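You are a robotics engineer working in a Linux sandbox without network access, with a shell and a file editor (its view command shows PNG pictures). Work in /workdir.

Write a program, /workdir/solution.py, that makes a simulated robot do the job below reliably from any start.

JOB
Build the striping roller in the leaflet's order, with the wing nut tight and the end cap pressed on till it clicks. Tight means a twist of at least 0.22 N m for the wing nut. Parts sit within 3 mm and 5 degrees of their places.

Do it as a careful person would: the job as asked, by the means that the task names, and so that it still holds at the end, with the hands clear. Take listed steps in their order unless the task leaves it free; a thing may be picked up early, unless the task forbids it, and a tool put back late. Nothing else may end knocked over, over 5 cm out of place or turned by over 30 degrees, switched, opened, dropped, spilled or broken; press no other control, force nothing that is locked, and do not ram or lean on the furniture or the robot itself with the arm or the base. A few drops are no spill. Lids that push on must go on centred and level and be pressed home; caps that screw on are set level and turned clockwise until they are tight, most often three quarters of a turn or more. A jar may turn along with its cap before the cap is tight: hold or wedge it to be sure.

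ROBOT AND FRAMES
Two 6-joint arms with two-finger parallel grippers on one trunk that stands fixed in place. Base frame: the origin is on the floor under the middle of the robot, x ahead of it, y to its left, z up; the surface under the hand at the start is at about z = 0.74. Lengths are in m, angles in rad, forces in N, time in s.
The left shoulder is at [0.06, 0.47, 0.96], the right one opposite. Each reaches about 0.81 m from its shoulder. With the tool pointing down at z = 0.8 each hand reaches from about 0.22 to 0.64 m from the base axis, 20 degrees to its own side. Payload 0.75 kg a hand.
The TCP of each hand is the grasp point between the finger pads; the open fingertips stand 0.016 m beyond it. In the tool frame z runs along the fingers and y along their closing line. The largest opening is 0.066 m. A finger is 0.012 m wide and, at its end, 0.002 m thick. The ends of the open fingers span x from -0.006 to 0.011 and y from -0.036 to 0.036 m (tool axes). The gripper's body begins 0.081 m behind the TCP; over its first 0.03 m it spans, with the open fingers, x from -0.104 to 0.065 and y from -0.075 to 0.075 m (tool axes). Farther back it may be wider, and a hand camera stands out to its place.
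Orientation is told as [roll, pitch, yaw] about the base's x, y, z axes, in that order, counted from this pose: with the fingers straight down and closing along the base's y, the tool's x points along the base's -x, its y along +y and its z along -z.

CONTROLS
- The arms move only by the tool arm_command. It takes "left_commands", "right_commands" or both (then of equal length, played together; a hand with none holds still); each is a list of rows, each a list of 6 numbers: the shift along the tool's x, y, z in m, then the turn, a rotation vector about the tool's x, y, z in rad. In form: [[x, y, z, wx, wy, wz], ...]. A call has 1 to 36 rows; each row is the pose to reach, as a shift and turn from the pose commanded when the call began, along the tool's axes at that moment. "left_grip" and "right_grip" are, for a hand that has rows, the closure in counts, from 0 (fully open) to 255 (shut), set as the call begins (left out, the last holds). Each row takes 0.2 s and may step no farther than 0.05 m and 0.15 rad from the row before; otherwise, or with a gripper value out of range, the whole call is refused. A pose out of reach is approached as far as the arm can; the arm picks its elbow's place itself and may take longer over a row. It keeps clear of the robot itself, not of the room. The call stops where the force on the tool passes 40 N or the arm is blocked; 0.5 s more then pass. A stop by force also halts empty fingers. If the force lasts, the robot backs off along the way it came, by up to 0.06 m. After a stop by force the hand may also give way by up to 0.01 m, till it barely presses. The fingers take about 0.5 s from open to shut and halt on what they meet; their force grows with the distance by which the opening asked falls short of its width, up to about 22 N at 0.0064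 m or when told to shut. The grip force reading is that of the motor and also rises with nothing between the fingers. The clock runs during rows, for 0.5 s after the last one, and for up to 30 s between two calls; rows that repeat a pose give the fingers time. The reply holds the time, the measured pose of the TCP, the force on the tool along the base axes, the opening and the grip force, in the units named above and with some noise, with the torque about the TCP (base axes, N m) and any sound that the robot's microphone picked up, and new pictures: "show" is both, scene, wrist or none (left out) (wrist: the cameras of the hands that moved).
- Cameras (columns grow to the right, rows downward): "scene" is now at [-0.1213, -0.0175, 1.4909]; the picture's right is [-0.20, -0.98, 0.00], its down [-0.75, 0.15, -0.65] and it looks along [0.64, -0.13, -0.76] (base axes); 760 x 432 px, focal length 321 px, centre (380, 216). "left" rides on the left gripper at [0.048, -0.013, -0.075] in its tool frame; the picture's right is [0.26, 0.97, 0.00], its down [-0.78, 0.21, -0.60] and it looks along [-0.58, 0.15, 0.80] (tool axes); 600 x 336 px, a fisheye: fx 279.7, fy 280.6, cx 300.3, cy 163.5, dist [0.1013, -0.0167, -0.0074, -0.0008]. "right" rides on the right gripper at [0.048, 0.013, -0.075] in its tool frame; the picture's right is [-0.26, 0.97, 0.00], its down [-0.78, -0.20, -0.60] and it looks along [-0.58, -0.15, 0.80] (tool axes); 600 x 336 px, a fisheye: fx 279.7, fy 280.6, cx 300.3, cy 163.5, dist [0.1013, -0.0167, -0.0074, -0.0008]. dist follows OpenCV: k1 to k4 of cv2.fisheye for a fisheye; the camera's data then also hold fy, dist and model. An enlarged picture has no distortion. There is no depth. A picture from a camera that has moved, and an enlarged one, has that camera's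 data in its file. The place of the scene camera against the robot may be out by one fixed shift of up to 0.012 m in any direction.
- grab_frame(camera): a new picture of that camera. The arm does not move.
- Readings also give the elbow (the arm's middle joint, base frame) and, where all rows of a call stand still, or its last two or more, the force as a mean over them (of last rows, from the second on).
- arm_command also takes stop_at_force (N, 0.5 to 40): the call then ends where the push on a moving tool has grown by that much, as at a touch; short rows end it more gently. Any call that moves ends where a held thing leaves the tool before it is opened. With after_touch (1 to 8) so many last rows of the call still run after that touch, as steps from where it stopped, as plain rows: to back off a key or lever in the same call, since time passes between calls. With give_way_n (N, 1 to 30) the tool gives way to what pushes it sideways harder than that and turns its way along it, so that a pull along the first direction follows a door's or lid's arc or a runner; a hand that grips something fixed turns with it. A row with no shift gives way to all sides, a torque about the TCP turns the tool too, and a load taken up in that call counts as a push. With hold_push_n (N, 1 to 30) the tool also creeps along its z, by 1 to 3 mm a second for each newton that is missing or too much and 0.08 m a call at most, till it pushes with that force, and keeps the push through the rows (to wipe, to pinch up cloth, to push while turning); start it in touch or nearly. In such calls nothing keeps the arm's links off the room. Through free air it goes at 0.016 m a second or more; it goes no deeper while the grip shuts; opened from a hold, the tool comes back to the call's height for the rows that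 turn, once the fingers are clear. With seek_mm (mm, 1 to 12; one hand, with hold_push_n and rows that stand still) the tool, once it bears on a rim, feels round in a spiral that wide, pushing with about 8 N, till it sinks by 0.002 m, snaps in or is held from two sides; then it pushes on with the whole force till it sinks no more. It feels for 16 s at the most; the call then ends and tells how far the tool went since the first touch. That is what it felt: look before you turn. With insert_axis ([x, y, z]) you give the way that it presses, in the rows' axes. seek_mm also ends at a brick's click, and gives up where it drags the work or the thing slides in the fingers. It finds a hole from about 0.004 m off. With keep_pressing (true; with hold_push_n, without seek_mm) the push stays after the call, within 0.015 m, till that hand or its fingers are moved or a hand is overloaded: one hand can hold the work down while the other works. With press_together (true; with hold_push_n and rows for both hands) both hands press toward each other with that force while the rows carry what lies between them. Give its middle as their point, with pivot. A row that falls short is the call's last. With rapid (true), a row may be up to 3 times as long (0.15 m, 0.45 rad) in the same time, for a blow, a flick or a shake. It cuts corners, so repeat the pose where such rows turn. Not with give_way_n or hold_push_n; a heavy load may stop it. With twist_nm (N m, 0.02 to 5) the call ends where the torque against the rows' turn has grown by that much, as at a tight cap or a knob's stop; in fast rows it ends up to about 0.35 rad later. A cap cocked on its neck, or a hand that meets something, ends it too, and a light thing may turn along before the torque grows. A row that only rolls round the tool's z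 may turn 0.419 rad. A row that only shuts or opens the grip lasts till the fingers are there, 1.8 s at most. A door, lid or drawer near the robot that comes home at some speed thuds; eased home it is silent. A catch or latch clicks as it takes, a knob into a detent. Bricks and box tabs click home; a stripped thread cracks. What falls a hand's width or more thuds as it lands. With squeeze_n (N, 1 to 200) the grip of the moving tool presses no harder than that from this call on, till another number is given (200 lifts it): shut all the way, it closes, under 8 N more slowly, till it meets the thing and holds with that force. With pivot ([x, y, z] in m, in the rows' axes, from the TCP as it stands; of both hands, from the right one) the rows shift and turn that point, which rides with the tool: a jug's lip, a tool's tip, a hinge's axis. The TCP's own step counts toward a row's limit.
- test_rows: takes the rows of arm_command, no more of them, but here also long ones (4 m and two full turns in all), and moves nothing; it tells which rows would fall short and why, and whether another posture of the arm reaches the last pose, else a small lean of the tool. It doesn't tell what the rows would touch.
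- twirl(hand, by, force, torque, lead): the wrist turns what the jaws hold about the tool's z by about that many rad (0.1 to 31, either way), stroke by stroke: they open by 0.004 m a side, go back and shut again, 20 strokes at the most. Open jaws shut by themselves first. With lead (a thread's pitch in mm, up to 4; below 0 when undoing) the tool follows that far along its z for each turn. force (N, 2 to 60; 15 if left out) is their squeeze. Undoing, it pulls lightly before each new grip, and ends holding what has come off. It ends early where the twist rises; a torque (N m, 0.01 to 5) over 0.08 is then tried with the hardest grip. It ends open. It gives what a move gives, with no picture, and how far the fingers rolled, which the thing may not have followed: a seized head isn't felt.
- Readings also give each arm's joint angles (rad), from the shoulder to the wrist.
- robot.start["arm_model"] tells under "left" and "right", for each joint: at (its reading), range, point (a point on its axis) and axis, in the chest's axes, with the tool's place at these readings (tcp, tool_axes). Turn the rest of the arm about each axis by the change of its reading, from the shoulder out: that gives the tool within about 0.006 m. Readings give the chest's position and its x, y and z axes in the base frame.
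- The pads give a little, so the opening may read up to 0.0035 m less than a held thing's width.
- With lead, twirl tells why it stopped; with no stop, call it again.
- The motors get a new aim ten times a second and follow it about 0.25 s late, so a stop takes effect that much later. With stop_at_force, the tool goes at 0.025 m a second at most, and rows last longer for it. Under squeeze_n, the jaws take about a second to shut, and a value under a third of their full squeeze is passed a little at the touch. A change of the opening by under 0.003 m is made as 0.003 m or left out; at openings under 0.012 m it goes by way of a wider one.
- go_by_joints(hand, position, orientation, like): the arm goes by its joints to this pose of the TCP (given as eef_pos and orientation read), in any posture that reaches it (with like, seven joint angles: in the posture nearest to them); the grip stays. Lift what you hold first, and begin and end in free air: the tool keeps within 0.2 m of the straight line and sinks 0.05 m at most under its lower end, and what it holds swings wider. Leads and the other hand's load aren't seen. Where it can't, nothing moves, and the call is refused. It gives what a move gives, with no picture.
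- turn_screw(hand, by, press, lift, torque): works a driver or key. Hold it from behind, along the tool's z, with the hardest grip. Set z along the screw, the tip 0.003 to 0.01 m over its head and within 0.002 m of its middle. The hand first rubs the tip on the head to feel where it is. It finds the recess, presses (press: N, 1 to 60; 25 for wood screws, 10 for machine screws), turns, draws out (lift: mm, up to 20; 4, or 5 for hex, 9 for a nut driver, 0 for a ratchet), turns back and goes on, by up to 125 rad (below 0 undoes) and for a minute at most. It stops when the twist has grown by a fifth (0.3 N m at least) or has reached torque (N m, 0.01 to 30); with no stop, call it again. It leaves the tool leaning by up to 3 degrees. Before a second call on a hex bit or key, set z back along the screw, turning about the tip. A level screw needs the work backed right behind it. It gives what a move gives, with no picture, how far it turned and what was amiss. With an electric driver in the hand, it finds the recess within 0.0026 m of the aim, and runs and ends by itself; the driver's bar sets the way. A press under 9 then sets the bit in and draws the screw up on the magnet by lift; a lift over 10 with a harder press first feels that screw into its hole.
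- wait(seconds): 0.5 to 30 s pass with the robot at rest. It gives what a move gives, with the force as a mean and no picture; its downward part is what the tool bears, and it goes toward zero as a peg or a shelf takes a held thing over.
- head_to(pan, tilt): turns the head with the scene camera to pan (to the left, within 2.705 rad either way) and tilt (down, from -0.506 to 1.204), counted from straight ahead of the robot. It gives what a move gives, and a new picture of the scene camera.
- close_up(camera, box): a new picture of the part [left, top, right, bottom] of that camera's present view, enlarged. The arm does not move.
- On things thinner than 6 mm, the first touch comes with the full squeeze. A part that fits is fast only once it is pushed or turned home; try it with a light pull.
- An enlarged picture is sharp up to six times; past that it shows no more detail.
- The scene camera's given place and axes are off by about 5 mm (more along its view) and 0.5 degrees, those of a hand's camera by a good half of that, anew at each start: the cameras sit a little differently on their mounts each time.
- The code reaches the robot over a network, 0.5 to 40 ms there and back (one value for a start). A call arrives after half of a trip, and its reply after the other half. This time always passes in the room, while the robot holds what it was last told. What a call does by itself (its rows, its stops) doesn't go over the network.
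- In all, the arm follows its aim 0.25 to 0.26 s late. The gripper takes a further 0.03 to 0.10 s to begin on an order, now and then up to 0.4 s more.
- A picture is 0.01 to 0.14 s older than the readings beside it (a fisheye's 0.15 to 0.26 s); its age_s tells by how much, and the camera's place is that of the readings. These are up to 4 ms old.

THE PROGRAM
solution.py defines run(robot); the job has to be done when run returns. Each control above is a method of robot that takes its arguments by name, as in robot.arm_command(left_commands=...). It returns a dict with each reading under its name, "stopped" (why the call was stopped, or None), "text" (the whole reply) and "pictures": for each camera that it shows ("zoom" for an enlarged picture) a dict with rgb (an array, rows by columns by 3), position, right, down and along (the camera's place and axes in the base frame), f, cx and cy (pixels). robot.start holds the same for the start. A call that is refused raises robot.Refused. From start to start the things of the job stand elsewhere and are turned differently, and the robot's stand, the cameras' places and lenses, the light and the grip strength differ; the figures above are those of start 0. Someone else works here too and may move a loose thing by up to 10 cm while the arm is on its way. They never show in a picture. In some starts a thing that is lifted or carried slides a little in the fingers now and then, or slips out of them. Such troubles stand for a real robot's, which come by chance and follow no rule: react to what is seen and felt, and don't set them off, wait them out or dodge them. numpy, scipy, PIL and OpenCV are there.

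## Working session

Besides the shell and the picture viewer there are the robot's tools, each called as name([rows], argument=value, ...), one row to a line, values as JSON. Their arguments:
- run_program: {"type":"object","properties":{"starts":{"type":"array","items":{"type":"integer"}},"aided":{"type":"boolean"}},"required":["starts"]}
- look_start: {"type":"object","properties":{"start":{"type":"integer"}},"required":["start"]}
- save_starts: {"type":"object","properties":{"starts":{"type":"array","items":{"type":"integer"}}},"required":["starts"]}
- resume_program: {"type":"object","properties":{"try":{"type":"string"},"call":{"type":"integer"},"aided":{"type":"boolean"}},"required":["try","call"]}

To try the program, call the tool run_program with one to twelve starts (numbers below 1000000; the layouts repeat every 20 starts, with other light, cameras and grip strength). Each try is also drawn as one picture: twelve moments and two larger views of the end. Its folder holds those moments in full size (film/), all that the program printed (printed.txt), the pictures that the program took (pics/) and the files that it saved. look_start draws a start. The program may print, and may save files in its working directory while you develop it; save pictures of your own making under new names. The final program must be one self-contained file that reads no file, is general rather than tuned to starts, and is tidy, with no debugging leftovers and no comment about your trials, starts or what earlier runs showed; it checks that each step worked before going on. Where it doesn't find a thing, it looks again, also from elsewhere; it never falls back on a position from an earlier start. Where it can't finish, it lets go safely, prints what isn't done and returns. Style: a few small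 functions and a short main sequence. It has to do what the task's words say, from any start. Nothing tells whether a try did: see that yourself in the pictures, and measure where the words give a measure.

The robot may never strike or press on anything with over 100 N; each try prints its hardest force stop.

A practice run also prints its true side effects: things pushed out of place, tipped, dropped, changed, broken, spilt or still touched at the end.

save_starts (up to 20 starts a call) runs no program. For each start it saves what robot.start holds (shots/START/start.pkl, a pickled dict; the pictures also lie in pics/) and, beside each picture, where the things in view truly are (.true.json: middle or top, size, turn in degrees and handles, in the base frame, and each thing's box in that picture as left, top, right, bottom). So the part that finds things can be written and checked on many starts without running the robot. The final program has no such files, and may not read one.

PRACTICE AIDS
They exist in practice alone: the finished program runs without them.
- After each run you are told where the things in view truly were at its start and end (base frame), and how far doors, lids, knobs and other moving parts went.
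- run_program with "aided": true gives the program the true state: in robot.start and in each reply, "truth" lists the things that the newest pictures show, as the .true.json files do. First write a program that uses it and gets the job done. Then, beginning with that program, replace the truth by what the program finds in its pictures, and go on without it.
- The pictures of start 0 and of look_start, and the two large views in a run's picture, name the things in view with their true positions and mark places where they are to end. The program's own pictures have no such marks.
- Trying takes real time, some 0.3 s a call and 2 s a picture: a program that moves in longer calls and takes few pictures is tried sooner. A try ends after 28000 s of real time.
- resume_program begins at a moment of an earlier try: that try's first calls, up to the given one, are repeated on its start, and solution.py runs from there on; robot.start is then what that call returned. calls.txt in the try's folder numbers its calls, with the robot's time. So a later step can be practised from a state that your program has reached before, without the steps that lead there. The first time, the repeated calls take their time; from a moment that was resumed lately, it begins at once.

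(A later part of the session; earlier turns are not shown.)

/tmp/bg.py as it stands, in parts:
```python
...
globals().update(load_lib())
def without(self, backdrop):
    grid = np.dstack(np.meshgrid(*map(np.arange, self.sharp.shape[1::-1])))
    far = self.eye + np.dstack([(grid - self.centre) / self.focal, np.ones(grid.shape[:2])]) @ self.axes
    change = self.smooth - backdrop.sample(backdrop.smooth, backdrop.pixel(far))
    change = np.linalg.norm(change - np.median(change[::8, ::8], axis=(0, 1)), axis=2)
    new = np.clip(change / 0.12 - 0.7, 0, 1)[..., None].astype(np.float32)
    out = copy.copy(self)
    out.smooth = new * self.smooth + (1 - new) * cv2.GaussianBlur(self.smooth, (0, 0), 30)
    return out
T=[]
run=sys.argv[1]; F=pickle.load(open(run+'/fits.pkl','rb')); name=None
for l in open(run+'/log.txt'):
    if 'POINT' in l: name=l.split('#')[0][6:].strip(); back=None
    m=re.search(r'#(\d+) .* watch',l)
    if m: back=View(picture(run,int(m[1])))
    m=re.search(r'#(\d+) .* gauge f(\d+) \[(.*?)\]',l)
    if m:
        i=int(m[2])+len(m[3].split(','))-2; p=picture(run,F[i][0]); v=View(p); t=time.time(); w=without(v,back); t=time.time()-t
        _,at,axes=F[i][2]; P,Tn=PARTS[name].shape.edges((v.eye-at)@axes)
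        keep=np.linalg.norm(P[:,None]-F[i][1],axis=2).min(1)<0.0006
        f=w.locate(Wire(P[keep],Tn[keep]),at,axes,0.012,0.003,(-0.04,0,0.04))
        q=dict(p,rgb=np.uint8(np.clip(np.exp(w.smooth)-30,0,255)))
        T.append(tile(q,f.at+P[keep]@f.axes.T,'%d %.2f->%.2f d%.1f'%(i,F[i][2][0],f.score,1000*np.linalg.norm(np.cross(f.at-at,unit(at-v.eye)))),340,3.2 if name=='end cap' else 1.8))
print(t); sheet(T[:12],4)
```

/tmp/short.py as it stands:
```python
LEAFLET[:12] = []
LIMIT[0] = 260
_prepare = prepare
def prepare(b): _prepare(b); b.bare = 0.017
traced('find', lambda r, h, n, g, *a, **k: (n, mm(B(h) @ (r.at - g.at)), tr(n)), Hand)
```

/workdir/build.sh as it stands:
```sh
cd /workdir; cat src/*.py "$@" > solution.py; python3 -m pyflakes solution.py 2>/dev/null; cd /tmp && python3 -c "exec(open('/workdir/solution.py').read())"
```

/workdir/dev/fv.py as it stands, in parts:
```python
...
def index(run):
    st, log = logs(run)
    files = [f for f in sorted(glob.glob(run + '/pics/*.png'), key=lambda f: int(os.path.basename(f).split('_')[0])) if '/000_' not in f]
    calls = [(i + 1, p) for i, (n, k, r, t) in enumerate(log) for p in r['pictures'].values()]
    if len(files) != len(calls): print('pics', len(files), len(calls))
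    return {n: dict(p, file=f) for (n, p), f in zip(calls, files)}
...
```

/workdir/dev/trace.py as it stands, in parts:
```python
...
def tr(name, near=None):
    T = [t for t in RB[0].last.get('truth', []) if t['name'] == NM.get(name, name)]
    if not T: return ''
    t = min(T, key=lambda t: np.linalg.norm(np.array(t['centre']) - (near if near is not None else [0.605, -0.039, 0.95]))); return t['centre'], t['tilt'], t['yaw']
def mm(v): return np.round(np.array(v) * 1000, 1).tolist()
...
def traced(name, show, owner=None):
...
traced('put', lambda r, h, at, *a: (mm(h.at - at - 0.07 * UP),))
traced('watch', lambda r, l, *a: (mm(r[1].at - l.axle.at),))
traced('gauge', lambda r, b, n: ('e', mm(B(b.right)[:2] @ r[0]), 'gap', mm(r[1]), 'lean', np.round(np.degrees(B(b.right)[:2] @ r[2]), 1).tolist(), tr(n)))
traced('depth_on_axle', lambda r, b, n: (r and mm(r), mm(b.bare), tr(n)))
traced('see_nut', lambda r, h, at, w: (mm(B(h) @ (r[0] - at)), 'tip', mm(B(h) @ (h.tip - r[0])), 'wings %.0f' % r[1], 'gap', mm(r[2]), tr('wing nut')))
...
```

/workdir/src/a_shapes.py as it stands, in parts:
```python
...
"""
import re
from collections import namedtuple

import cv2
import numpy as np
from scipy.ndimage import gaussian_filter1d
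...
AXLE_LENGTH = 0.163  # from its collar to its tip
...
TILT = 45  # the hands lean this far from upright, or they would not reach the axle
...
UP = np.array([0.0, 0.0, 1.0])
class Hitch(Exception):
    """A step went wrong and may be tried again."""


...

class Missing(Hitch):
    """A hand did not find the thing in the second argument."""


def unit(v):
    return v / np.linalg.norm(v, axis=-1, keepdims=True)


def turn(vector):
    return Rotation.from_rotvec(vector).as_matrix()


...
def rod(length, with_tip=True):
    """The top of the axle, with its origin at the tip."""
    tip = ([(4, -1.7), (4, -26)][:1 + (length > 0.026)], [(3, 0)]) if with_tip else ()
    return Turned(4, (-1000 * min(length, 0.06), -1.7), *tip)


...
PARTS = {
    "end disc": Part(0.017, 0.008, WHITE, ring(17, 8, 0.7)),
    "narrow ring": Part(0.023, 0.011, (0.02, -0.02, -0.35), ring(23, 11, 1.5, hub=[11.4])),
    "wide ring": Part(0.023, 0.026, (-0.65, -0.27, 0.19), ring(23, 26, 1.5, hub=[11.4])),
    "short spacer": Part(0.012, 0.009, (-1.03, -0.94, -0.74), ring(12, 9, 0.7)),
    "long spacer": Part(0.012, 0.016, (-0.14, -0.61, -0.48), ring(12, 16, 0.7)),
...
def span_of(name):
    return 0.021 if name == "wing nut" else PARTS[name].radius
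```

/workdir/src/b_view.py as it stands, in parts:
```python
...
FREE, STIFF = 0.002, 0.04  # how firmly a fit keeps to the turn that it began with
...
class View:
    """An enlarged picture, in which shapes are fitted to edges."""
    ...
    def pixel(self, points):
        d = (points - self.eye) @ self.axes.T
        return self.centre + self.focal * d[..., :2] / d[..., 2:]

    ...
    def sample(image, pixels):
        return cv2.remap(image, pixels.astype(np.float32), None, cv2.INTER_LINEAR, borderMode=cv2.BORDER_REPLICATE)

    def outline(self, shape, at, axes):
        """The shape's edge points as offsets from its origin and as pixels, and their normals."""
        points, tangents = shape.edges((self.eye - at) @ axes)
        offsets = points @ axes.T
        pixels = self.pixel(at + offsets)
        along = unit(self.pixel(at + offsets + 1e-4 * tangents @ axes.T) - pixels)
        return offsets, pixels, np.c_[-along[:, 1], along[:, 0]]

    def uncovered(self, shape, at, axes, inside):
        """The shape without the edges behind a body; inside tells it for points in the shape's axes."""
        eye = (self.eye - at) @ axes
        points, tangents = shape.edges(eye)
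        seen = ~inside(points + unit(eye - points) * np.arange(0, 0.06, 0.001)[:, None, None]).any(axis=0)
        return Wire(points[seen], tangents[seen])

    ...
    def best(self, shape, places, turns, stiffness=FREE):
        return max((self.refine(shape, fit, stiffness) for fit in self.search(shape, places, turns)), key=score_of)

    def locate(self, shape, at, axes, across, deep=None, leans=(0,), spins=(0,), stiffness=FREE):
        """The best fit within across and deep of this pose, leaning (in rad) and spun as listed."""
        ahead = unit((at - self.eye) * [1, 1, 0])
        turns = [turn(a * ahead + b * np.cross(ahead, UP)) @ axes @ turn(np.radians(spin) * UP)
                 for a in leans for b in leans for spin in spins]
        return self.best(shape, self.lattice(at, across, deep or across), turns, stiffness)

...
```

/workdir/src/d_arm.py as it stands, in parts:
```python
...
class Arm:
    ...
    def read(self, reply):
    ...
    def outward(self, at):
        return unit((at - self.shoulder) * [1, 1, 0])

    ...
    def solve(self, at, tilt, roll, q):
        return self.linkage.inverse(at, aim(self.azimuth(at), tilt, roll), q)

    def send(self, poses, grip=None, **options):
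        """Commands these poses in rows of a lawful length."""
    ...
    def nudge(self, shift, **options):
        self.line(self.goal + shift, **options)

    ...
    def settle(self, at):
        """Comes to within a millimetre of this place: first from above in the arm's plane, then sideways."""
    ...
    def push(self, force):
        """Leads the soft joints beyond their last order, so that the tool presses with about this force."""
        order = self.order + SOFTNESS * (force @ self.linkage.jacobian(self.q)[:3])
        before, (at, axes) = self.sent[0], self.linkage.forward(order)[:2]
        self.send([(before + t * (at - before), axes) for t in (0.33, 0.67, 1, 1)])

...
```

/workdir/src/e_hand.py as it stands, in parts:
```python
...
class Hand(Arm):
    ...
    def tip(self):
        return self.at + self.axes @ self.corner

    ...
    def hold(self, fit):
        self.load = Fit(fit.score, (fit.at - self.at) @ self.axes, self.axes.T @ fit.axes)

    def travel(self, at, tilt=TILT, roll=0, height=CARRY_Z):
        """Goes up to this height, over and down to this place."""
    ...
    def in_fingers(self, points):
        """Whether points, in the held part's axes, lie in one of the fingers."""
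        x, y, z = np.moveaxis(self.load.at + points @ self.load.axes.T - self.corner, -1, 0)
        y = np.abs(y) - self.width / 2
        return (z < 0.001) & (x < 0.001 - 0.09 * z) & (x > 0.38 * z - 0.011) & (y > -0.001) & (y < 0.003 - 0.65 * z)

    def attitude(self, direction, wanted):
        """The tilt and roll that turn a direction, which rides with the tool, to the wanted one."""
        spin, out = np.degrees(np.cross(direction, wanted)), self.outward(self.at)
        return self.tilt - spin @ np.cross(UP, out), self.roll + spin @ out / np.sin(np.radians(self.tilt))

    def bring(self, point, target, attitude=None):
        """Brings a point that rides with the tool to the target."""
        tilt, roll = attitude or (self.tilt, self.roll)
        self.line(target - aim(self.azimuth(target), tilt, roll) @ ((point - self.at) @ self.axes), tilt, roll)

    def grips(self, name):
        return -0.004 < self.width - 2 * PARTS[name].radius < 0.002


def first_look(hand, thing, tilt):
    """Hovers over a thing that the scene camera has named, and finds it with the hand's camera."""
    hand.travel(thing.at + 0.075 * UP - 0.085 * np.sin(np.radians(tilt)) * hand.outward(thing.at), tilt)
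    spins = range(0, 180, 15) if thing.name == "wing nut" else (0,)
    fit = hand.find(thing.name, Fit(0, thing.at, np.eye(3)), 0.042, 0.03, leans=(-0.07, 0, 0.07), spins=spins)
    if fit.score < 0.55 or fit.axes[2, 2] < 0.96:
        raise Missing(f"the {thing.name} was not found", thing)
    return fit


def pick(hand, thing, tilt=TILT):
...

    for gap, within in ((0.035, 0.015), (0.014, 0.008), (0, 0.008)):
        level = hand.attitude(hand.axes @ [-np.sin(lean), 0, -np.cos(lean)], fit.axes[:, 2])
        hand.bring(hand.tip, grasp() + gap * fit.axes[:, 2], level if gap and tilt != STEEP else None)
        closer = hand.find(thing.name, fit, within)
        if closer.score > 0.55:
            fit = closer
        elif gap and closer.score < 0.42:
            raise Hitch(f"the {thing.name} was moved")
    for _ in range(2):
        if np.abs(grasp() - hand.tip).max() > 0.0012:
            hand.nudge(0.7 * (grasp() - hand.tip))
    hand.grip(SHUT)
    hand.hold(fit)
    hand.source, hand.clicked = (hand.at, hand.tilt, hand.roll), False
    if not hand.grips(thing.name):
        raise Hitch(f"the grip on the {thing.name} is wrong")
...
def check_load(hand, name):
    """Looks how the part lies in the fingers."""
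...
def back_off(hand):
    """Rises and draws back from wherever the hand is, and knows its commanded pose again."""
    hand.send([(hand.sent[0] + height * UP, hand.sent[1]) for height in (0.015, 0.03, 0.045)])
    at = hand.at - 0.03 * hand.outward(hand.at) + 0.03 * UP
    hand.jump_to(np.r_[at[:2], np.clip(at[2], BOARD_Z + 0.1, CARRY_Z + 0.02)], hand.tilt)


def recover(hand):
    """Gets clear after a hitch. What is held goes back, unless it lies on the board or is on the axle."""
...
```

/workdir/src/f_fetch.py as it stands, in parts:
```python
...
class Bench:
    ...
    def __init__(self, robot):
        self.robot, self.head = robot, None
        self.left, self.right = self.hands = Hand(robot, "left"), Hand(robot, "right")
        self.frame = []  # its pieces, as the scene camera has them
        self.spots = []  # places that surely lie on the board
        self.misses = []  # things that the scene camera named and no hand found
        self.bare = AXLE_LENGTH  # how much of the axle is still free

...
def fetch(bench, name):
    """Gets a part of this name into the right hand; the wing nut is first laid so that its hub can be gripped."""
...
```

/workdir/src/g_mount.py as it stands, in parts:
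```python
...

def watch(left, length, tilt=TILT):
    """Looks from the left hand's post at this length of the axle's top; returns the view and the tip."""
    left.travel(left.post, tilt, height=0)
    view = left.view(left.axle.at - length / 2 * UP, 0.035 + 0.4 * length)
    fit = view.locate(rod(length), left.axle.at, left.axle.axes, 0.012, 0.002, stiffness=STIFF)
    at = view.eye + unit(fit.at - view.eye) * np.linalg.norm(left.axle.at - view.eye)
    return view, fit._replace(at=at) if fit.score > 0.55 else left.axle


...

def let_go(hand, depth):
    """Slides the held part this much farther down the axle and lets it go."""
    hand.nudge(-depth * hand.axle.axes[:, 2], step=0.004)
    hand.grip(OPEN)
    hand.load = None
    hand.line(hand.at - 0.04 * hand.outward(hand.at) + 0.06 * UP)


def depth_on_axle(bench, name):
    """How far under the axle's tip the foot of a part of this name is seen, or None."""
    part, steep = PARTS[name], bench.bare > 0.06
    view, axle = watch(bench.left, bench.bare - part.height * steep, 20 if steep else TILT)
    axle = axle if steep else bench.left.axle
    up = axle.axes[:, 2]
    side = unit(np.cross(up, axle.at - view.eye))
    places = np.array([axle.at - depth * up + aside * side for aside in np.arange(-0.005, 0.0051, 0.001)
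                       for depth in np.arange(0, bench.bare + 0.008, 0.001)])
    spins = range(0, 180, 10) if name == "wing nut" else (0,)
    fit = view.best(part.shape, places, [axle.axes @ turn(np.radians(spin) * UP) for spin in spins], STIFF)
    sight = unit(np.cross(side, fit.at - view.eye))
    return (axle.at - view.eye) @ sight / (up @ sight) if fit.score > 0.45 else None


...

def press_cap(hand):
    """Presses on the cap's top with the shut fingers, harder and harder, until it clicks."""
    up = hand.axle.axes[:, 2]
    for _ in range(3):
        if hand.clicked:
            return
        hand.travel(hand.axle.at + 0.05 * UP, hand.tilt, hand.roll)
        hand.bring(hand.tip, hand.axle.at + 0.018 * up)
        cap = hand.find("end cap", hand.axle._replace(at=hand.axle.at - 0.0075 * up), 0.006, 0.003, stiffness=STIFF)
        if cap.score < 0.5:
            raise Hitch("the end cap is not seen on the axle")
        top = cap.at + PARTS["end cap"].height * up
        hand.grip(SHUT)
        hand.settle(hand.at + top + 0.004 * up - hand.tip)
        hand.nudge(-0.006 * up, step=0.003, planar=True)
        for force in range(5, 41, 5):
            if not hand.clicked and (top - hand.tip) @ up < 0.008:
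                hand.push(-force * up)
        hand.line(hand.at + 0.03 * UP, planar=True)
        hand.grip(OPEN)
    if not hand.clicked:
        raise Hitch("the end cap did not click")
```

```bash
cd /workdir; python3 - <<'EOF'
def sub(path, a, b):
    s = open(path).read(); assert s.count(a) == 1, (path, a, s.count(a)); open(path, 'w').write(s.replace(a, b))
sub('src/a_shapes.py', "import re\nfrom collections import namedtuple\n", "import re\nfrom collections import namedtuple\nfrom contextlib import suppress\nfrom copy import copy\n")
sub('src/b_view.py', "    def outline(self, shape, at, axes):", '''    def without(self, backdrop):
        """This view with everything blurred that an earlier one from the same place has shown too."""
        grid = np.dstack(np.meshgrid(*map(np.arange, self.sharp.shape[1::-1])))
        far = self.eye + np.dstack([(grid - self.centre) / self.focal, np.ones(grid.shape[:2])]) @ self.axes
        before = backdrop.sample(backdrop.smooth, backdrop.pixel(far))
        before += np.median((self.smooth - before)[::8, ::8], axis=(0, 1))
        alike = np.clip(self.smooth, cv2.erode(before, np.ones((7, 7))), cv2.dilate(before, np.ones((7, 7))))
        new = np.clip(np.linalg.norm(self.smooth - alike, axis=2, keepdims=True) / 0.08 - 0.6, 0, 1)
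        view = copy(self)
        view.smooth = new * self.smooth + (1 - new) * cv2.blur(before, (61, 61))
        return view

    def follow(self, backdrop, axle):
        """Moves the axle sideways to where its top looks as it did in an earlier view from the same place."""
        side = unit(np.cross(axle.axes[:, 2], axle.at - self.eye))
        across, down = np.arange(-70, 71) / 10000, np.linspace(0.005, 0.015, 40)
        strip = axle.at + across[:, None] * side - down[:, None, None] * axle.axes[:, 2]
        now, before = (view.sample(view.smooth, view.pixel(strip)).mean(axis=0) for view in (self, backdrop))
        misfits = [np.var(now[i:i + 81] - before[30:111], axis=0).sum() for i in range(61)]
        alike = min(misfits) < 0.2 * np.var(before[30:111], axis=0).sum()
        return axle._replace(at=axle.at + alike * across[40 + np.argmin(misfits)] * side)

    def outline(self, shape, at, axes):''')
sub('src/e_hand.py', "return (z < 0.001) & (x < 0.001 - 0.09 * z) & (x > 0.38 * z - 0.011) & (y > -0.001) & (y < 0.003 - 0.65 * z)",
    "return (z < 0.0025) & (x < 0.002 - 0.09 * z) & (x > 0.38 * z - 0.012) & (y > -0.001) & (y < 0.005 - 0.65 * z)")
sub('src/e_hand.py', '''    hand.send([(hand.sent[0] + height * UP, hand.sent[1]) for height in (0.015, 0.03, 0.045)])
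    at = hand.at - 0.03 * hand.outward(hand.at) + 0.03 * UP
''', '''    back = -hand.outward(hand.at)
    with suppress(Stop):
        hand.send([(hand.sent[0] + rise * UP + (rise - 0.015) * back, hand.sent[1]) for rise in (0.015, 0.03, 0.045)])
    at = hand.at + 0.03 * (back + UP)
''')
sub('src/f_fetch.py', "        self.bare = AXLE_LENGTH", "        self.tips = []  # heights of the axle's tip, as the right hand has measured them\n        self.bare = AXLE_LENGTH")
s = open('src/g_mount.py').read()
a, b = s.index('def watch'), s.index('def let_go')
s = s[:a] + '''def watch(left, length, tilt=TILT, shown=0):
    """Looks from the left hand's post at this length of the axle's top; returns the view and the tip."""
    left.travel(left.post, tilt, height=0)
    view = left.view(left.axle.at - shown / 2 * UP, 0.042 + 0.35 * shown)
    fit = view.locate(rod(length), left.axle.at, left.axle.axes, 0.012 if tilt < TILT else 0.007, 0.002,
                      stiffness=max(STIFF, 0.003 / length))
    at = view.eye + unit(fit.at - view.eye) * np.linalg.norm(left.axle.at - view.eye)
    return view, fit._replace(at=at) if fit.score > 0.55 else left.axle


def seen_by_right(right, name, bare):
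    """The held part and, sideways, what shows of the axle under it; also gives that side."""
    def in_part(points):
        x, y, z = np.moveaxis((axle.at + points @ axle.axes.T - held.at) @ held.axes, -1, 0)
        return (np.hypot(x, y) < part.radius + 0.001) & (z > -0.001) & (z < part.height + 0.001)

    part, axle = PARTS[name], right.axle
    view = right.view(right.held.at - 0.005 * UP, max(1.3 * span_of(name) + 0.008, 0.03))
    held = view.locate(part.shape, right.held.at, right.held.axes, 0.002)
    if held.score < 0.5 or not right.grips(name):
        check_load(right, name)
        held = right.held
    right.hold(held)
    shape = view.uncovered(rod(bare, with_tip=False), axle.at, axle.axes, in_part)
    if len(shape.points) >= 8:
        fit = view.locate(shape, axle.at, axle.axes, 0.005, 0.001, stiffness=STIFF if bare > 0.04 else 0.15)
        axle = fit if fit.score > 0.35 else axle
    side = unit(np.cross(axle.axes[:, 2], right.axle.at - view.eye))
    return held, axle._replace(at=right.axle.at + (axle.at - right.axle.at) @ side * side), side


def gauge(bench, name, backdrop):
    """By both hands' cameras: the way across to the axle, the gap over its tip, and the lean of the held part."""
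    left, right = bench.hands
    held, axle, side = seen_by_right(right, name, bench.bare)
    up, way = axle.axes[:, 2], axle.at - held.at
    to_left = turn(np.cross(up, left.axle.axes[:, 2]))
    view = left.view(left.axle.at, 0.042)
    axle2 = view.follow(backdrop, left.axle) if -way @ up > 0.002 else left.axle
    at, axes = axle2.at - to_left @ way, to_left @ held.axes
    shape = view.uncovered(PARTS[name].shape, at, axes, right.in_fingers)
    held2 = view.without(backdrop).locate(shape, at, axes, 0.006 if bench.tips else 0.012, 0.003, (-0.04, 0, 0.04))
    if held2.score < 0.3:
        raise Hitch(f"the {name} cannot be made out over the axle")
    side2 = unit(np.cross(axle2.axes[:, 2], axle2.at - view.eye))
    rise2, way2 = unit(np.cross(side2, axle2.at - view.eye)), axle2.at - held2.at
    way = np.linalg.solve([side, side2 @ to_left, rise2 @ to_left], [way @ side, way2 @ side2, way2 @ rise2])
    bench.tips.append((held.at + way)[2])
    stray = bench.tips[-1] - np.median(bench.tips[-5:])
    way -= (stray - np.clip(stray, -0.0015, 0.0015)) * up
    right.axle = axle._replace(at=held.at + way)
    leans = [(up - held.axes[:, 2]) @ side, (axle2.axes - held2.axes)[:, 2] @ side2, 0]
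    return way - way @ up * up, -way @ up, np.linalg.solve([side, side2 @ to_left, up], leans)


def thread(bench, name):
    """Lines the held part up over the axle and lowers it, again and again until it is seen to be on."""
    hand = bench.right
    hand.travel(hand.axle.at + 0.05 * UP, hand.tilt, hand.roll)
    check_load(hand, name)
    backdrop, bench.left.axle = watch(bench.left, min(bench.bare, 0.04))
    hand.bring(hand.held.at, hand.axle.at + 0.014 * UP, hand.attitude(hand.held.axes[:, 2], hand.axle.axes[:, 2]))
    for _ in range(18):
        across, gap, lean = gauge(bench, name, backdrop)
        up = hand.axle.axes[:, 2]
        if hand.threaded:
            return
        if gap > 0.007 and np.linalg.norm(lean) > 0.025:
            hand.bring(hand.held.at, hand.held.at + across + (0.009 - gap) * up, hand.attitude(up, unit(up + lean)))
        else:
            hand.settle(hand.at + across + (0.0042 - gap) * up)
            if 0.0015 < gap < 0.008 and np.linalg.norm(across) < 0.003:
                hand.nudge(-0.012 * up, step=0.003, planar=True)
    raise Hitch(f"the {name} did not go onto the axle")


''' + s[b:]
a, b = s.index('def depth_on_axle'), s.index('def press_cap')
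s = s[:a] + '''def on_axle(bench, name):
    """Whether a part of this name is seen on the axle, over those that were there before."""
    part, steep = PARTS[name], bench.bare > 0.06
    view, axle = watch(bench.left, bench.bare - part.height * steep, 20 if steep else TILT, shown=bench.bare)
    axle = axle if steep else bench.left.axle
    up = axle.axes[:, 2]
    side = unit(np.cross(up, axle.at - view.eye))
    places = np.array([axle.at - depth * up + aside * side for aside in np.arange(-0.005, 0.0051, 0.001)
                       for depth in np.arange(0, 0.012 if name == "end cap" else bench.bare + 0.008, 0.001)])
    spins = range(0, 180, 10) if name == "wing nut" else (0,)
    return view.best(part.shape, places, [axle.axes @ turn(np.radians(spin) * UP) for spin in spins], STIFF).score > 0.48


def mount(bench, name):
    """Puts one part on the axle, with new tries after a hitch, until it is seen there."""
    trouble = f"the {name} is not seen on the axle"
    for _ in range(6):
        fetched = False
        try:
            fetch(bench, name)
            fetched = True
            thread(bench, name)
            let_go(bench.right, 0.005 if name in ("wing nut", "end cap") else 0.01)
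        except Hitch as hitch:
            trouble = hitch.args[0]
            bench.misses += hitch.args[1:]
            for hand in bench.hands:
                recover(hand)
        if fetched and on_axle(bench, name):
            bench.bare -= PARTS[name].height
            bench.misses.clear()
            return
    raise Hitch(trouble)


''' + s[b:]
s = s.replace('''        for force in range(5, 41, 5):
            if not hand.clicked and (top - hand.tip) @ up < 0.008:
                hand.push(-force * up)
''', '''        with suppress(Stop):
            for force in range(5, 61, 5):
                if not hand.clicked and (top - hand.tip) @ up < 0.008:
                    hand.push(-force * up)
''')
open('src/g_mount.py', 'w').write(s)
sub('src/a_shapes.py', '''    """A step went wrong and may be tried again."""''', '''    """A step went wrong and may be tried again. A second argument is a thing that was not found."""''')
sub('src/a_shapes.py', '''class Missing(Hitch):
    """A hand did not find the thing in the second argument."""


''', '')
sub('src/e_hand.py', "raise Missing(", "raise Hitch(")
sub('dev/trace.py', "traced('watch', lambda r, l, *a: ", "traced('watch', lambda r, l, *a, **k: ")
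sub('dev/trace.py', "traced('gauge', lambda r, b, n: ", "traced('gauge', lambda r, b, n, bd: ")
sub('dev/trace.py', "traced('depth_on_axle', lambda r, b, n: (r and mm(r), mm(b.bare), tr(n)))", "traced('on_axle', lambda r, b, n: (r, mm(b.left.axle.at[2] - FITS[-1][2][1][2]), mm(b.bare), tr(n)))")
EOF
sh build.sh dev/trace.py /tmp/short.py; python3 -m pyflakes --version; python3 - <<'EOF'
s=open('/tmp/bg.py').read()
a,b=s.index('def without'),s.index('T=[]')
s=s[:a]+'without=View.without\n'+s[b:]
open('/tmp/bg.py','w').write(s)
EOF
python3 /tmp/bg.py runs/031_start4
```

```text
0.03658270835876465
python3.13: No module named pyflakes
```

View /tmp/sheet.png

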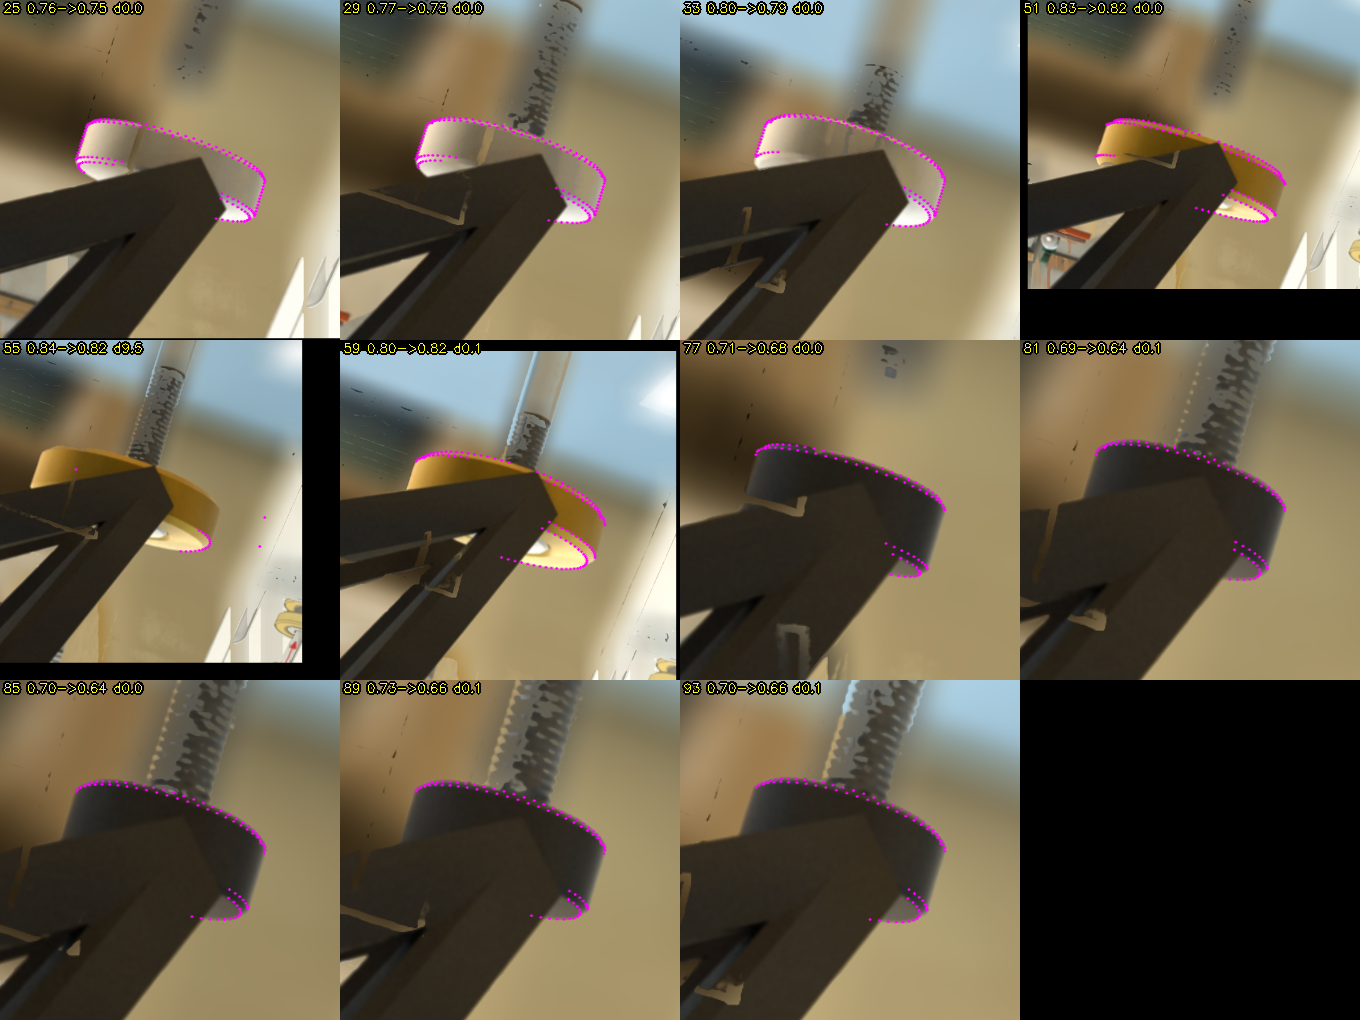

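```bash
cd /workdir; sh build.sh dev/trace.py; nproc; python3 - <<'EOF'
import ast,builtins,symtable
src=open('/workdir/solution.py').read(); t=symtable.symtable(src,'s','exec'); G={s.get_name() for s in t.get_symbols() if s.is_assigned() or s.is_imported() or s.is_namespace()}
def walk(t):
    for s in t.get_symbols():
        if s.is_global() and s.is_referenced() and s.get_name() not in G and not hasattr(builtins,s.get_name()): print('undefined',s.get_name(),t.get_name())
    for c in t.get_children(): walk(c)
walk(t)
EOF
```

```text
2
```

run_program(starts=[10,11,12,13,14,15,16,17], aided=true)

```text
start 10: the program ran to its end; ended at 1666 s after 1226 calls; force stops 0; side effects: none; picture: runs/035_start10/film.png
truly, at the start (base frame, m): end disc middle [0.541, 0.18, 0.756], turned -135.0 degrees; narrow foam ring middle [0.658, 0.191, 0.757], turned -135.0 degrees; short spacer middle [0.59, 0.23, 0.756], turned -135.0 degrees; narrow foam ring middle [0.714, 0.247, 0.757], turned -135.0 degrees; long spacer middle [0.336, -0.025, 0.76], turned -135.0 degrees; wide foam ring middle [0.318, -0.148, 0.765], turned -135.0 degrees; long spacer middle [0.29, -0.071, 0.76], turned -135.0 degrees; narrow foam ring middle [0.375, -0.092, 0.757], turned -135.0 degrees; short spacer middle [0.636, 0.276, 0.756], turned -135.0 degrees; narrow foam ring middle [0.689, 0.329, 0.757], turned -135.0 degrees; end disc middle [0.385, 0.025, 0.756], turned -135.0 degrees; wing nut middle [0.488, 0.127, 0.76], turned -135.0 degrees; end cap middle [0.431, 0.071, 0.76], turned -135.0 degrees; roller frame middle [0.541, -0.103, 0.84], turned -135.0 degrees; roller parts board middle [0.544, 0.021, 0.789], turned -135.0 degrees
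truly, at the end (base frame, m): end disc middle [0.605, -0.038, 0.895], turned -165.0 degrees; narrow foam ring middle [0.605, -0.038, 0.866], turned -161.0 degrees; short spacer middle [0.605, -0.039, 0.787], turned -178.0 degrees; narrow foam ring middle [0.605, -0.038, 0.886], turned -179.0 degrees; long spacer middle [0.605, -0.038, 0.811], turned -157.0 degrees; wide foam ring middle [0.605, -0.038, 0.831], turned -147.0 degrees; long spacer middle [0.605, -0.038, 0.852], turned -173.0 degrees; narrow foam ring middle [0.605, -0.038, 0.777], turned -137.0 degrees; short spacer middle [0.605, -0.038, 0.876], turned -178.0 degrees; narrow foam ring middle [0.605, -0.039, 0.797], turned 167.0 degrees; end disc middle [0.606, -0.038, 0.768], turned -167.0 degrees; wing nut middle [0.604, -0.038, 0.913], turned 25.0 degrees; end cap middle [0.431, 0.071, 0.76], turned -135.0 degrees; striped cloth middle [0.644, -0.595, 0.766], its own corners [[0.602, -0.541, 0.741], [0.556, -0.676, 0.741], [0.563, -0.645, 0.797], [0.777, -0.5, 0.741]], 18% lying open; roller frame middle [0.541, -0.102, 0.84], turned -135.0 degrees
Not done: wing nut, end cap; the wing nut is not seen on the axle.

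start 11: the program ran to its end; ended at 1893 s after 1351 calls; force stops 0; side effects: none; picture: runs/035_start11/film.png
truly, at the start (base frame, m): end disc middle [0.541, 0.181, 0.756], turned -135.0 degrees; narrow foam ring middle [0.658, 0.191, 0.757], turned -135.0 degrees; short spacer middle [0.59, 0.23, 0.756], turned -135.0 degrees; narrow foam ring middle [0.714, 0.248, 0.757], turned -135.0 degrees; long spacer middle [0.336, -0.025, 0.76], turned -135.0 degrees; wide foam ring middle [0.318, -0.148, 0.765], turned -135.0 degrees; long spacer middle [0.29, -0.071, 0.76], turned -135.0 degrees; narrow foam ring middle [0.375, -0.092, 0.757], turned -135.0 degrees; short spacer middle [0.636, 0.276, 0.756], turned -135.0 degrees; narrow foam ring middle [0.689, 0.329, 0.757], turned -135.0 degrees; end disc middle [0.385, 0.025, 0.756], turned -135.0 degrees; wing nut middle [0.488, 0.127, 0.76], turned -135.0 degrees; roller frame middle [0.541, -0.102, 0.84], turned -135.0 degrees; roller parts board middle [0.544, 0.021, 0.789], turned -135.0 degrees
truly, at the end (base frame, m): end disc middle [0.605, -0.039, 0.896], turned -166.0 degrees; narrow foam ring middle [0.605, -0.039, 0.866], turned -170.0 degrees; short spacer middle [0.605, -0.039, 0.787], turned -159.0 degrees; narrow foam ring middle [0.605, -0.039, 0.886], turned -166.0 degrees; long spacer middle [0.605, -0.039, 0.853], turned -156.0 degrees; wide foam ring middle [0.605, -0.039, 0.832], turned -153.0 degrees; long spacer middle [0.605, -0.039, 0.811], turned 177.0 degrees; narrow foam ring middle [0.605, -0.039, 0.797], turned -135.0 degrees; short spacer middle [0.605, -0.039, 0.876], turned -167.0 degrees; narrow foam ring middle [0.605, -0.039, 0.777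], turned -159.0 degrees; end disc middle [0.604, -0.039, 0.768], turned -178.0 degrees; wing nut middle [0.604, -0.039, 0.908], turned 13.0 degrees; end cap middle [0.604, -0.039, 0.926], turned -158.0 degrees; striped cloth middle [0.644, -0.595, 0.766], its own corners [[0.602, -0.541, 0.741], [0.556, -0.676, 0.741], [0.563, -0.645, 0.797], [0.777, -0.5, 0.741]], 18% lying open; roller frame middle [0.54, -0.102, 0.84], turned -135.0 degrees
The roller is built.

start 12: the program ran to its end; ended at 2062 s after 1319 calls; force stops 0; side effects: none; picture: runs/035_start12/film.png
truly, at the start (base frame, m): end disc middle [0.541, 0.18, 0.756], turned -135.0 degrees; narrow foam ring middle [0.658, 0.191, 0.757], turned -135.0 degrees; short spacer middle [0.59, 0.23, 0.756], turned -135.0 degrees; narrow foam ring middle [0.714, 0.247, 0.757], turned -135.0 degrees; long spacer middle [0.336, -0.025, 0.76], turned -135.0 degrees; wide foam ring middle [0.318, -0.148, 0.765], turned -135.0 degrees; long spacer middle [0.29, -0.071, 0.76], turned -135.0 degrees; narrow foam ring middle [0.375, -0.092, 0.757], turned -135.0 degrees; short spacer middle [0.636, 0.276, 0.756], turned -135.0 degrees; narrow foam ring middle [0.689, 0.329, 0.757], turned -135.0 degrees; end disc middle [0.385, 0.025, 0.756], turned -135.0 degrees; wing nut middle [0.488, 0.127, 0.76], turned -135.0 degrees; end cap middle [0.431, 0.071, 0.76], turned -135.0 degrees; roller frame middle [0.541, -0.103, 0.84], turned -135.0 degrees; roller parts board middle [0.544, 0.021, 0.789], turned -135.0 degrees
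truly, at the end (base frame, m): end disc middle [0.604, -0.039, 0.896], turned -167.0 degrees; narrow foam ring middle [0.605, -0.04, 0.866], turned 179.0 degrees; short spacer middle [0.605, -0.04, 0.876], turned 177.0 degrees; narrow foam ring middle [0.605, -0.04, 0.886], turned -169.0 degrees; long spacer middle [0.605, -0.04, 0.811], turned -107.0 degrees; wide foam ring middle [0.605, -0.04, 0.832], turned -17.0 degrees; long spacer middle [0.605, -0.04, 0.853], turned -138.0 degrees; narrow foam ring middle [0.605, -0.04, 0.797], turned -71.0 degrees; short spacer middle [0.605, -0.04, 0.787], turned -132.0 degrees; narrow foam ring middle [0.604, -0.04, 0.777], turned -175.0 degrees; end disc middle [0.604, -0.039, 0.768], turned -159.0 degrees; wing nut middle [0.604, -0.039, 0.908], turned 17.0 degrees; end cap middle [0.431, 0.071, 0.76], turned -135.0 degrees; striped cloth middle [0.644, -0.595, 0.766], its own corners [[0.602, -0.541, 0.741], [0.556, -0.676, 0.741], [0.563, -0.645, 0.797], [0.777, -0.5, 0.741]], 18% lying open; roller frame middle [0.54, -0.103, 0.84], turned -135.0 degrees
Not done: wing nut, end cap; the wing nut did not get tight.

start 13: the program ran to its end; ended at 1847 s after 1253 calls; force stops 0; side effects: none; picture: runs/035_start13/film.png
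truly, at the start (base frame, m): end disc middle [0.541, 0.181, 0.756], turned -135.0 degrees; narrow foam ring middle [0.658, 0.191, 0.757], turned -135.0 degrees; short spacer middle [0.59, 0.23, 0.756], turned -135.0 degrees; narrow foam ring middle [0.714, 0.248, 0.757], turned -135.0 degrees; long spacer middle [0.336, -0.025, 0.76], turned -135.0 degrees; wide foam ring middle [0.318, -0.148, 0.765], turned -135.0 degrees; long spacer middle [0.29, -0.071, 0.76], turned -135.0 degrees; narrow foam ring middle [0.375, -0.092, 0.757], turned -135.0 degrees; short spacer middle [0.636, 0.276, 0.756], turned -135.0 degrees; narrow foam ring middle [0.689, 0.329, 0.757], turned -135.0 degrees; end disc middle [0.385, 0.025, 0.756], turned -135.0 degrees; wing nut middle [0.488, 0.127, 0.76], turned -135.0 degrees; end cap middle [0.431, 0.071, 0.76], turned -135.0 degrees; roller frame middle [0.541, -0.102, 0.84], turned -135.0 degrees; roller parts board middle [0.544, 0.021, 0.789], turned -135.0 degrees
truly, at the end (base frame, m): end disc middle [0.606, -0.038, 0.896], turned -166.0 degrees; narrow foam ring middle [0.606, -0.039, 0.866], turned -171.0 degrees; short spacer middle [0.605, -0.039, 0.787], turned -112.0 degrees; narrow foam ring middle [0.605, -0.039, 0.886], turned 163.0 degrees; long spacer middle [0.605, -0.039, 0.811], turned -136.0 degrees; wide foam ring middle [0.606, -0.038, 0.832], turned -16.0 degrees; long spacer middle [0.606, -0.039, 0.853], turned -163.0 degrees; narrow foam ring middle [0.606, -0.038, 0.777], turned -135.0 degrees; short spacer middle [0.606, -0.038, 0.876], turned -175.0 degrees; narrow foam ring middle [0.606, -0.039, 0.797], turned 166.0 degrees; end disc middle [0.606, -0.038, 0.768], turned -161.0 degrees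; wing nut middle [0.605, -0.039, 0.908], turned 1.0 degrees; end cap middle [0.431, 0.071, 0.76], turned -135.0 degrees; striped cloth middle [0.644, -0.595, 0.766], its own corners [[0.602, -0.541, 0.741], [0.556, -0.676, 0.741], [0.563, -0.645, 0.797], [0.777, -0.5, 0.741]], 18% lying open; roller frame middle [0.541, -0.102, 0.84], turned -135.0 degrees
Not done: wing nut, end cap; the wing nut did not get tight.

start 14: the program ran to its end; ended at 556 s after 456 calls; force stops 0; side effects: none; picture: runs/035_start14/film.png
truly, at the start (base frame, m): end disc middle [0.541, 0.18, 0.756], turned -135.0 degrees; narrow foam ring middle [0.658, 0.191, 0.757], turned -135.0 degrees; short spacer middle [0.59, 0.23, 0.756], turned -135.0 degrees; narrow foam ring middle [0.714, 0.247, 0.757], turned -135.0 degrees; long spacer middle [0.336, -0.025, 0.76], turned -135.0 degrees; wide foam ring middle [0.318, -0.148, 0.765], turned -135.0 degrees; long spacer middle [0.29, -0.071, 0.76], turned -135.0 degrees; narrow foam ring middle [0.375, -0.092, 0.757], turned -135.0 degrees; short spacer middle [0.636, 0.276, 0.756], turned -135.0 degrees; narrow foam ring middle [0.689, 0.329, 0.757], turned -135.0 degrees; end disc middle [0.385, 0.025, 0.756], turned -135.0 degrees; wing nut middle [0.488, 0.127, 0.76], turned -135.0 degrees; end cap middle [0.431, 0.071, 0.76], turned -135.0 degrees; roller frame middle [0.541, -0.103, 0.84], turned -135.0 degrees; roller parts board middle [0.544, 0.021, 0.789], turned -135.0 degrees
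truly, at the end (base frame, m): end disc middle [0.541, 0.18, 0.756], turned -135.0 degrees; narrow foam ring middle [0.658, 0.191, 0.757], turned -135.0 degrees; short spacer middle [0.604, -0.039, 0.787], turned -173.0 degrees; narrow foam ring middle [0.714, 0.247, 0.757], turned -135.0 degrees; long spacer middle [0.604, -0.038, 0.811], turned -176.0 degrees; wide foam ring middle [0.605, -0.039, 0.914], turned -149.0 degrees; long spacer middle [0.29, -0.071, 0.76], turned -135.0 degrees; narrow foam ring middle [0.604, -0.039, 0.777], turned -137.0 degrees; short spacer middle [0.636, 0.276, 0.756], turned -135.0 degrees; narrow foam ring middle [0.604, -0.038, 0.797], turned -33.0 degrees; end disc middle [0.604, -0.039, 0.768], turned -167.0 degrees; wing nut middle [0.488, 0.127, 0.76], turned -135.0 degrees; end cap middle [0.431, 0.071, 0.76], turned -135.0 degrees; striped cloth middle [0.644, -0.595, 0.766], its own corners [[0.602, -0.541, 0.741], [0.556, -0.676, 0.741], [0.563, -0.645, 0.797], [0.777, -0.5, 0.741]], 18% lying open; roller frame middle [0.541, -0.103, 0.84], turned -135.0 degrees
Not done: wide ring, long spacer, narrow ring, short spacer, narrow ring, end disc, wing nut, end cap; no wide ring was seen within reach.

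start 15: the program ran to its end; ended at 1822 s after 1258 calls; force stops 0; side effects: none; picture: runs/035_start15/film.png
truly, at the start (base frame, m): end disc middle [0.541, 0.181, 0.756], turned -135.0 degrees; narrow foam ring middle [0.658, 0.191, 0.757], turned -135.0 degrees; short spacer middle [0.59, 0.23, 0.756], turned -135.0 degrees; narrow foam ring middle [0.714, 0.248, 0.757], turned -135.0 degrees; long spacer middle [0.336, -0.025, 0.76], turned -135.0 degrees; wide foam ring middle [0.318, -0.148, 0.765], turned -135.0 degrees; long spacer middle [0.29, -0.071, 0.76], turned -135.0 degrees; narrow foam ring middle [0.375, -0.092, 0.757], turned -135.0 degrees; short spacer middle [0.636, 0.276, 0.756], turned -135.0 degrees; narrow foam ring middle [0.689, 0.329, 0.757], turned -135.0 degrees; end disc middle [0.385, 0.025, 0.756], turned -135.0 degrees; wing nut middle [0.488, 0.127, 0.76], turned -135.0 degrees; end cap middle [0.431, 0.071, 0.76], turned -135.0 degrees; roller frame middle [0.541, -0.102, 0.84], turned -135.0 degrees; roller parts board middle [0.544, 0.021, 0.789], turned -135.0 degrees
truly, at the end (base frame, m): end disc middle [0.605, -0.039, 0.896], turned -169.0 degrees; narrow foam ring middle [0.605, -0.039, 0.866], turned 179.0 degrees; short spacer middle [0.606, -0.039, 0.787], turned -152.0 degrees; narrow foam ring middle [0.605, -0.038, 0.886], turned 162.0 degrees; long spacer middle [0.606, -0.039, 0.811], turned -158.0 degrees; wide foam ring middle [0.605, -0.039, 0.832], turned -152.0 degrees; long spacer middle [0.605, -0.039, 0.853], turned -159.0 degrees; narrow foam ring middle [0.606, -0.039, 0.777], turned -137.0 degrees; short spacer middle [0.605, -0.039, 0.876], turned 165.0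 degrees; narrow foam ring middle [0.606, -0.039, 0.797], turned 171.0 degrees; end disc middle [0.606, -0.038, 0.768], turned -157.0 degrees; wing nut middle [0.605, -0.039, 0.908], turned 6.0 degrees; end cap middle [0.432, 0.071, 0.76], turned -135.0 degrees; striped cloth middle [0.644, -0.595, 0.766], its own corners [[0.602, -0.541, 0.741], [0.556, -0.676, 0.741], [0.563, -0.645, 0.797], [0.777, -0.5, 0.741]], 18% lying open; roller frame middle [0.541, -0.102, 0.84], turned -135.0 degrees
Not done: wing nut, end cap; the wing nut did not get tight.

start 16: the program ran to its end; ended at 521 s after 398 calls; force stops 0; side effects: none; picture: runs/035_start16/film.png
truly, at the start (base frame, m): end disc middle [0.541, 0.18, 0.756], turned -135.0 degrees; narrow foam ring middle [0.658, 0.191, 0.757], turned -135.0 degrees; short spacer middle [0.59, 0.23, 0.756], turned -135.0 degrees; narrow foam ring middle [0.714, 0.247, 0.757], turned -135.0 degrees; long spacer middle [0.336, -0.025, 0.76], turned -135.0 degrees; wide foam ring middle [0.318, -0.148, 0.765], turned -135.0 degrees; long spacer middle [0.29, -0.071, 0.76], turned -135.0 degrees; narrow foam ring middle [0.375, -0.092, 0.757], turned -135.0 degrees; short spacer middle [0.636, 0.276, 0.756], turned -135.0 degrees; narrow foam ring middle [0.689, 0.329, 0.757], turned -135.0 degrees; end disc middle [0.385, 0.025, 0.756], turned -135.0 degrees; wing nut middle [0.488, 0.127, 0.76], turned -135.0 degrees; end cap middle [0.431, 0.071, 0.76], turned -135.0 degrees; roller frame middle [0.541, -0.103, 0.84], turned -135.0 degrees; roller parts board middle [0.544, 0.021, 0.789], turned -135.0 degrees
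truly, at the end (base frame, m): end disc middle [0.541, 0.18, 0.756], turned -135.0 degrees; narrow foam ring middle [0.658, 0.191, 0.757], turned -135.0 degrees; short spacer middle [0.604, -0.039, 0.787], turned -163.0 degrees; narrow foam ring middle [0.714, 0.247, 0.757], turned -135.0 degrees; long spacer middle [0.336, -0.025, 0.76], turned -135.0 degrees; wide foam ring middle [0.318, -0.149, 0.765], turned -135.0 degrees; long spacer middle [0.29, -0.071, 0.76], turned -135.0 degrees; narrow foam ring middle [0.604, -0.039, 0.777], turned -140.0 degrees; short spacer middle [0.636, 0.276, 0.756], turned -135.0 degrees; narrow foam ring middle [0.604, -0.039, 0.797], turned 176.0 degrees; end disc middle [0.604, -0.04, 0.768], turned -157.0 degrees; wing nut middle [0.488, 0.127, 0.76], turned -135.0 degrees; end cap middle [0.431, 0.071, 0.76], turned -135.0 degrees; striped cloth middle [0.644, -0.595, 0.766], its own corners [[0.602, -0.541, 0.741], [0.556, -0.676, 0.741], [0.563, -0.645, 0.797], [0.777, -0.5, 0.741]], 18% lying open; roller frame middle [0.54, -0.103, 0.84], turned -135.0 degrees
Not done: long spacer, wide ring, long spacer, narrow ring, short spacer, narrow ring, end disc, wing nut, end cap; the long spacer was moved.

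start 17: the program ran to its end; ended at 1998 s after 1393 calls; force stops 0; side effects: none; picture: runs/035_start17/film.png
truly, at the start (base frame, m): end disc middle [0.541, 0.181, 0.756], turned -135.0 degrees; narrow foam ring middle [0.658, 0.191, 0.757], turned -135.0 degrees; short spacer middle [0.59, 0.23, 0.756], turned -135.0 degrees; narrow foam ring middle [0.714, 0.248, 0.757], turned -135.0 degrees; long spacer middle [0.336, -0.025, 0.76], turned -135.0 degrees; wide foam ring middle [0.318, -0.148, 0.765], turned -135.0 degrees; long spacer middle [0.29, -0.071, 0.76], turned -135.0 degrees; narrow foam ring middle [0.375, -0.092, 0.757], turned -135.0 degrees; short spacer middle [0.636, 0.276, 0.756], turned -135.0 degrees; narrow foam ring middle [0.689, 0.329, 0.757], turned -135.0 degrees; end disc middle [0.385, 0.025, 0.756], turned -135.0 degrees; wing nut middle [0.488, 0.127, 0.76], turned -135.0 degrees; end cap middle [0.431, 0.071, 0.76], turned -135.0 degrees; roller frame middle [0.541, -0.102, 0.84], turned -135.0 degrees; roller parts board middle [0.544, 0.021, 0.789], turned -135.0 degrees
truly, at the end (base frame, m): end disc middle [0.606, -0.04, 0.896], turned -166.0 degrees; narrow foam ring middle [0.606, -0.04, 0.866], turned -169.0 degrees; short spacer middle [0.605, -0.039, 0.787], turned -170.0 degrees; narrow foam ring middle [0.606, -0.04, 0.886], turned 163.0 degrees; long spacer middle [0.606, -0.04, 0.853], turned -154.0 degrees; wide foam ring middle [0.606, -0.04, 0.832], turned -149.0 degrees; long spacer middle [0.606, -0.039, 0.811], turned -153.0 degrees; narrow foam ring middle [0.605, -0.039, 0.797], turned -141.0 degrees; short spacer middle [0.606, -0.04, 0.876], turned -169.0 degrees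; narrow foam ring middle [0.605, -0.039, 0.777], turned 131.0 degrees; end disc middle [0.605, -0.039, 0.768], turned -163.0 degrees; wing nut middle [0.606, -0.04, 0.908], turned 2.0 degrees; end cap middle [0.431, 0.071, 0.76], turned -135.0 degrees; striped cloth middle [0.644, -0.595, 0.766], its own corners [[0.602, -0.541, 0.741], [0.556, -0.676, 0.741], [0.563, -0.645, 0.797], [0.777, -0.5, 0.741]], 18% lying open; roller frame middle [0.541, -0.103, 0.84], turned -135.0 degrees
Not done: wing nut, end cap; the wing nut did not get tight.
```

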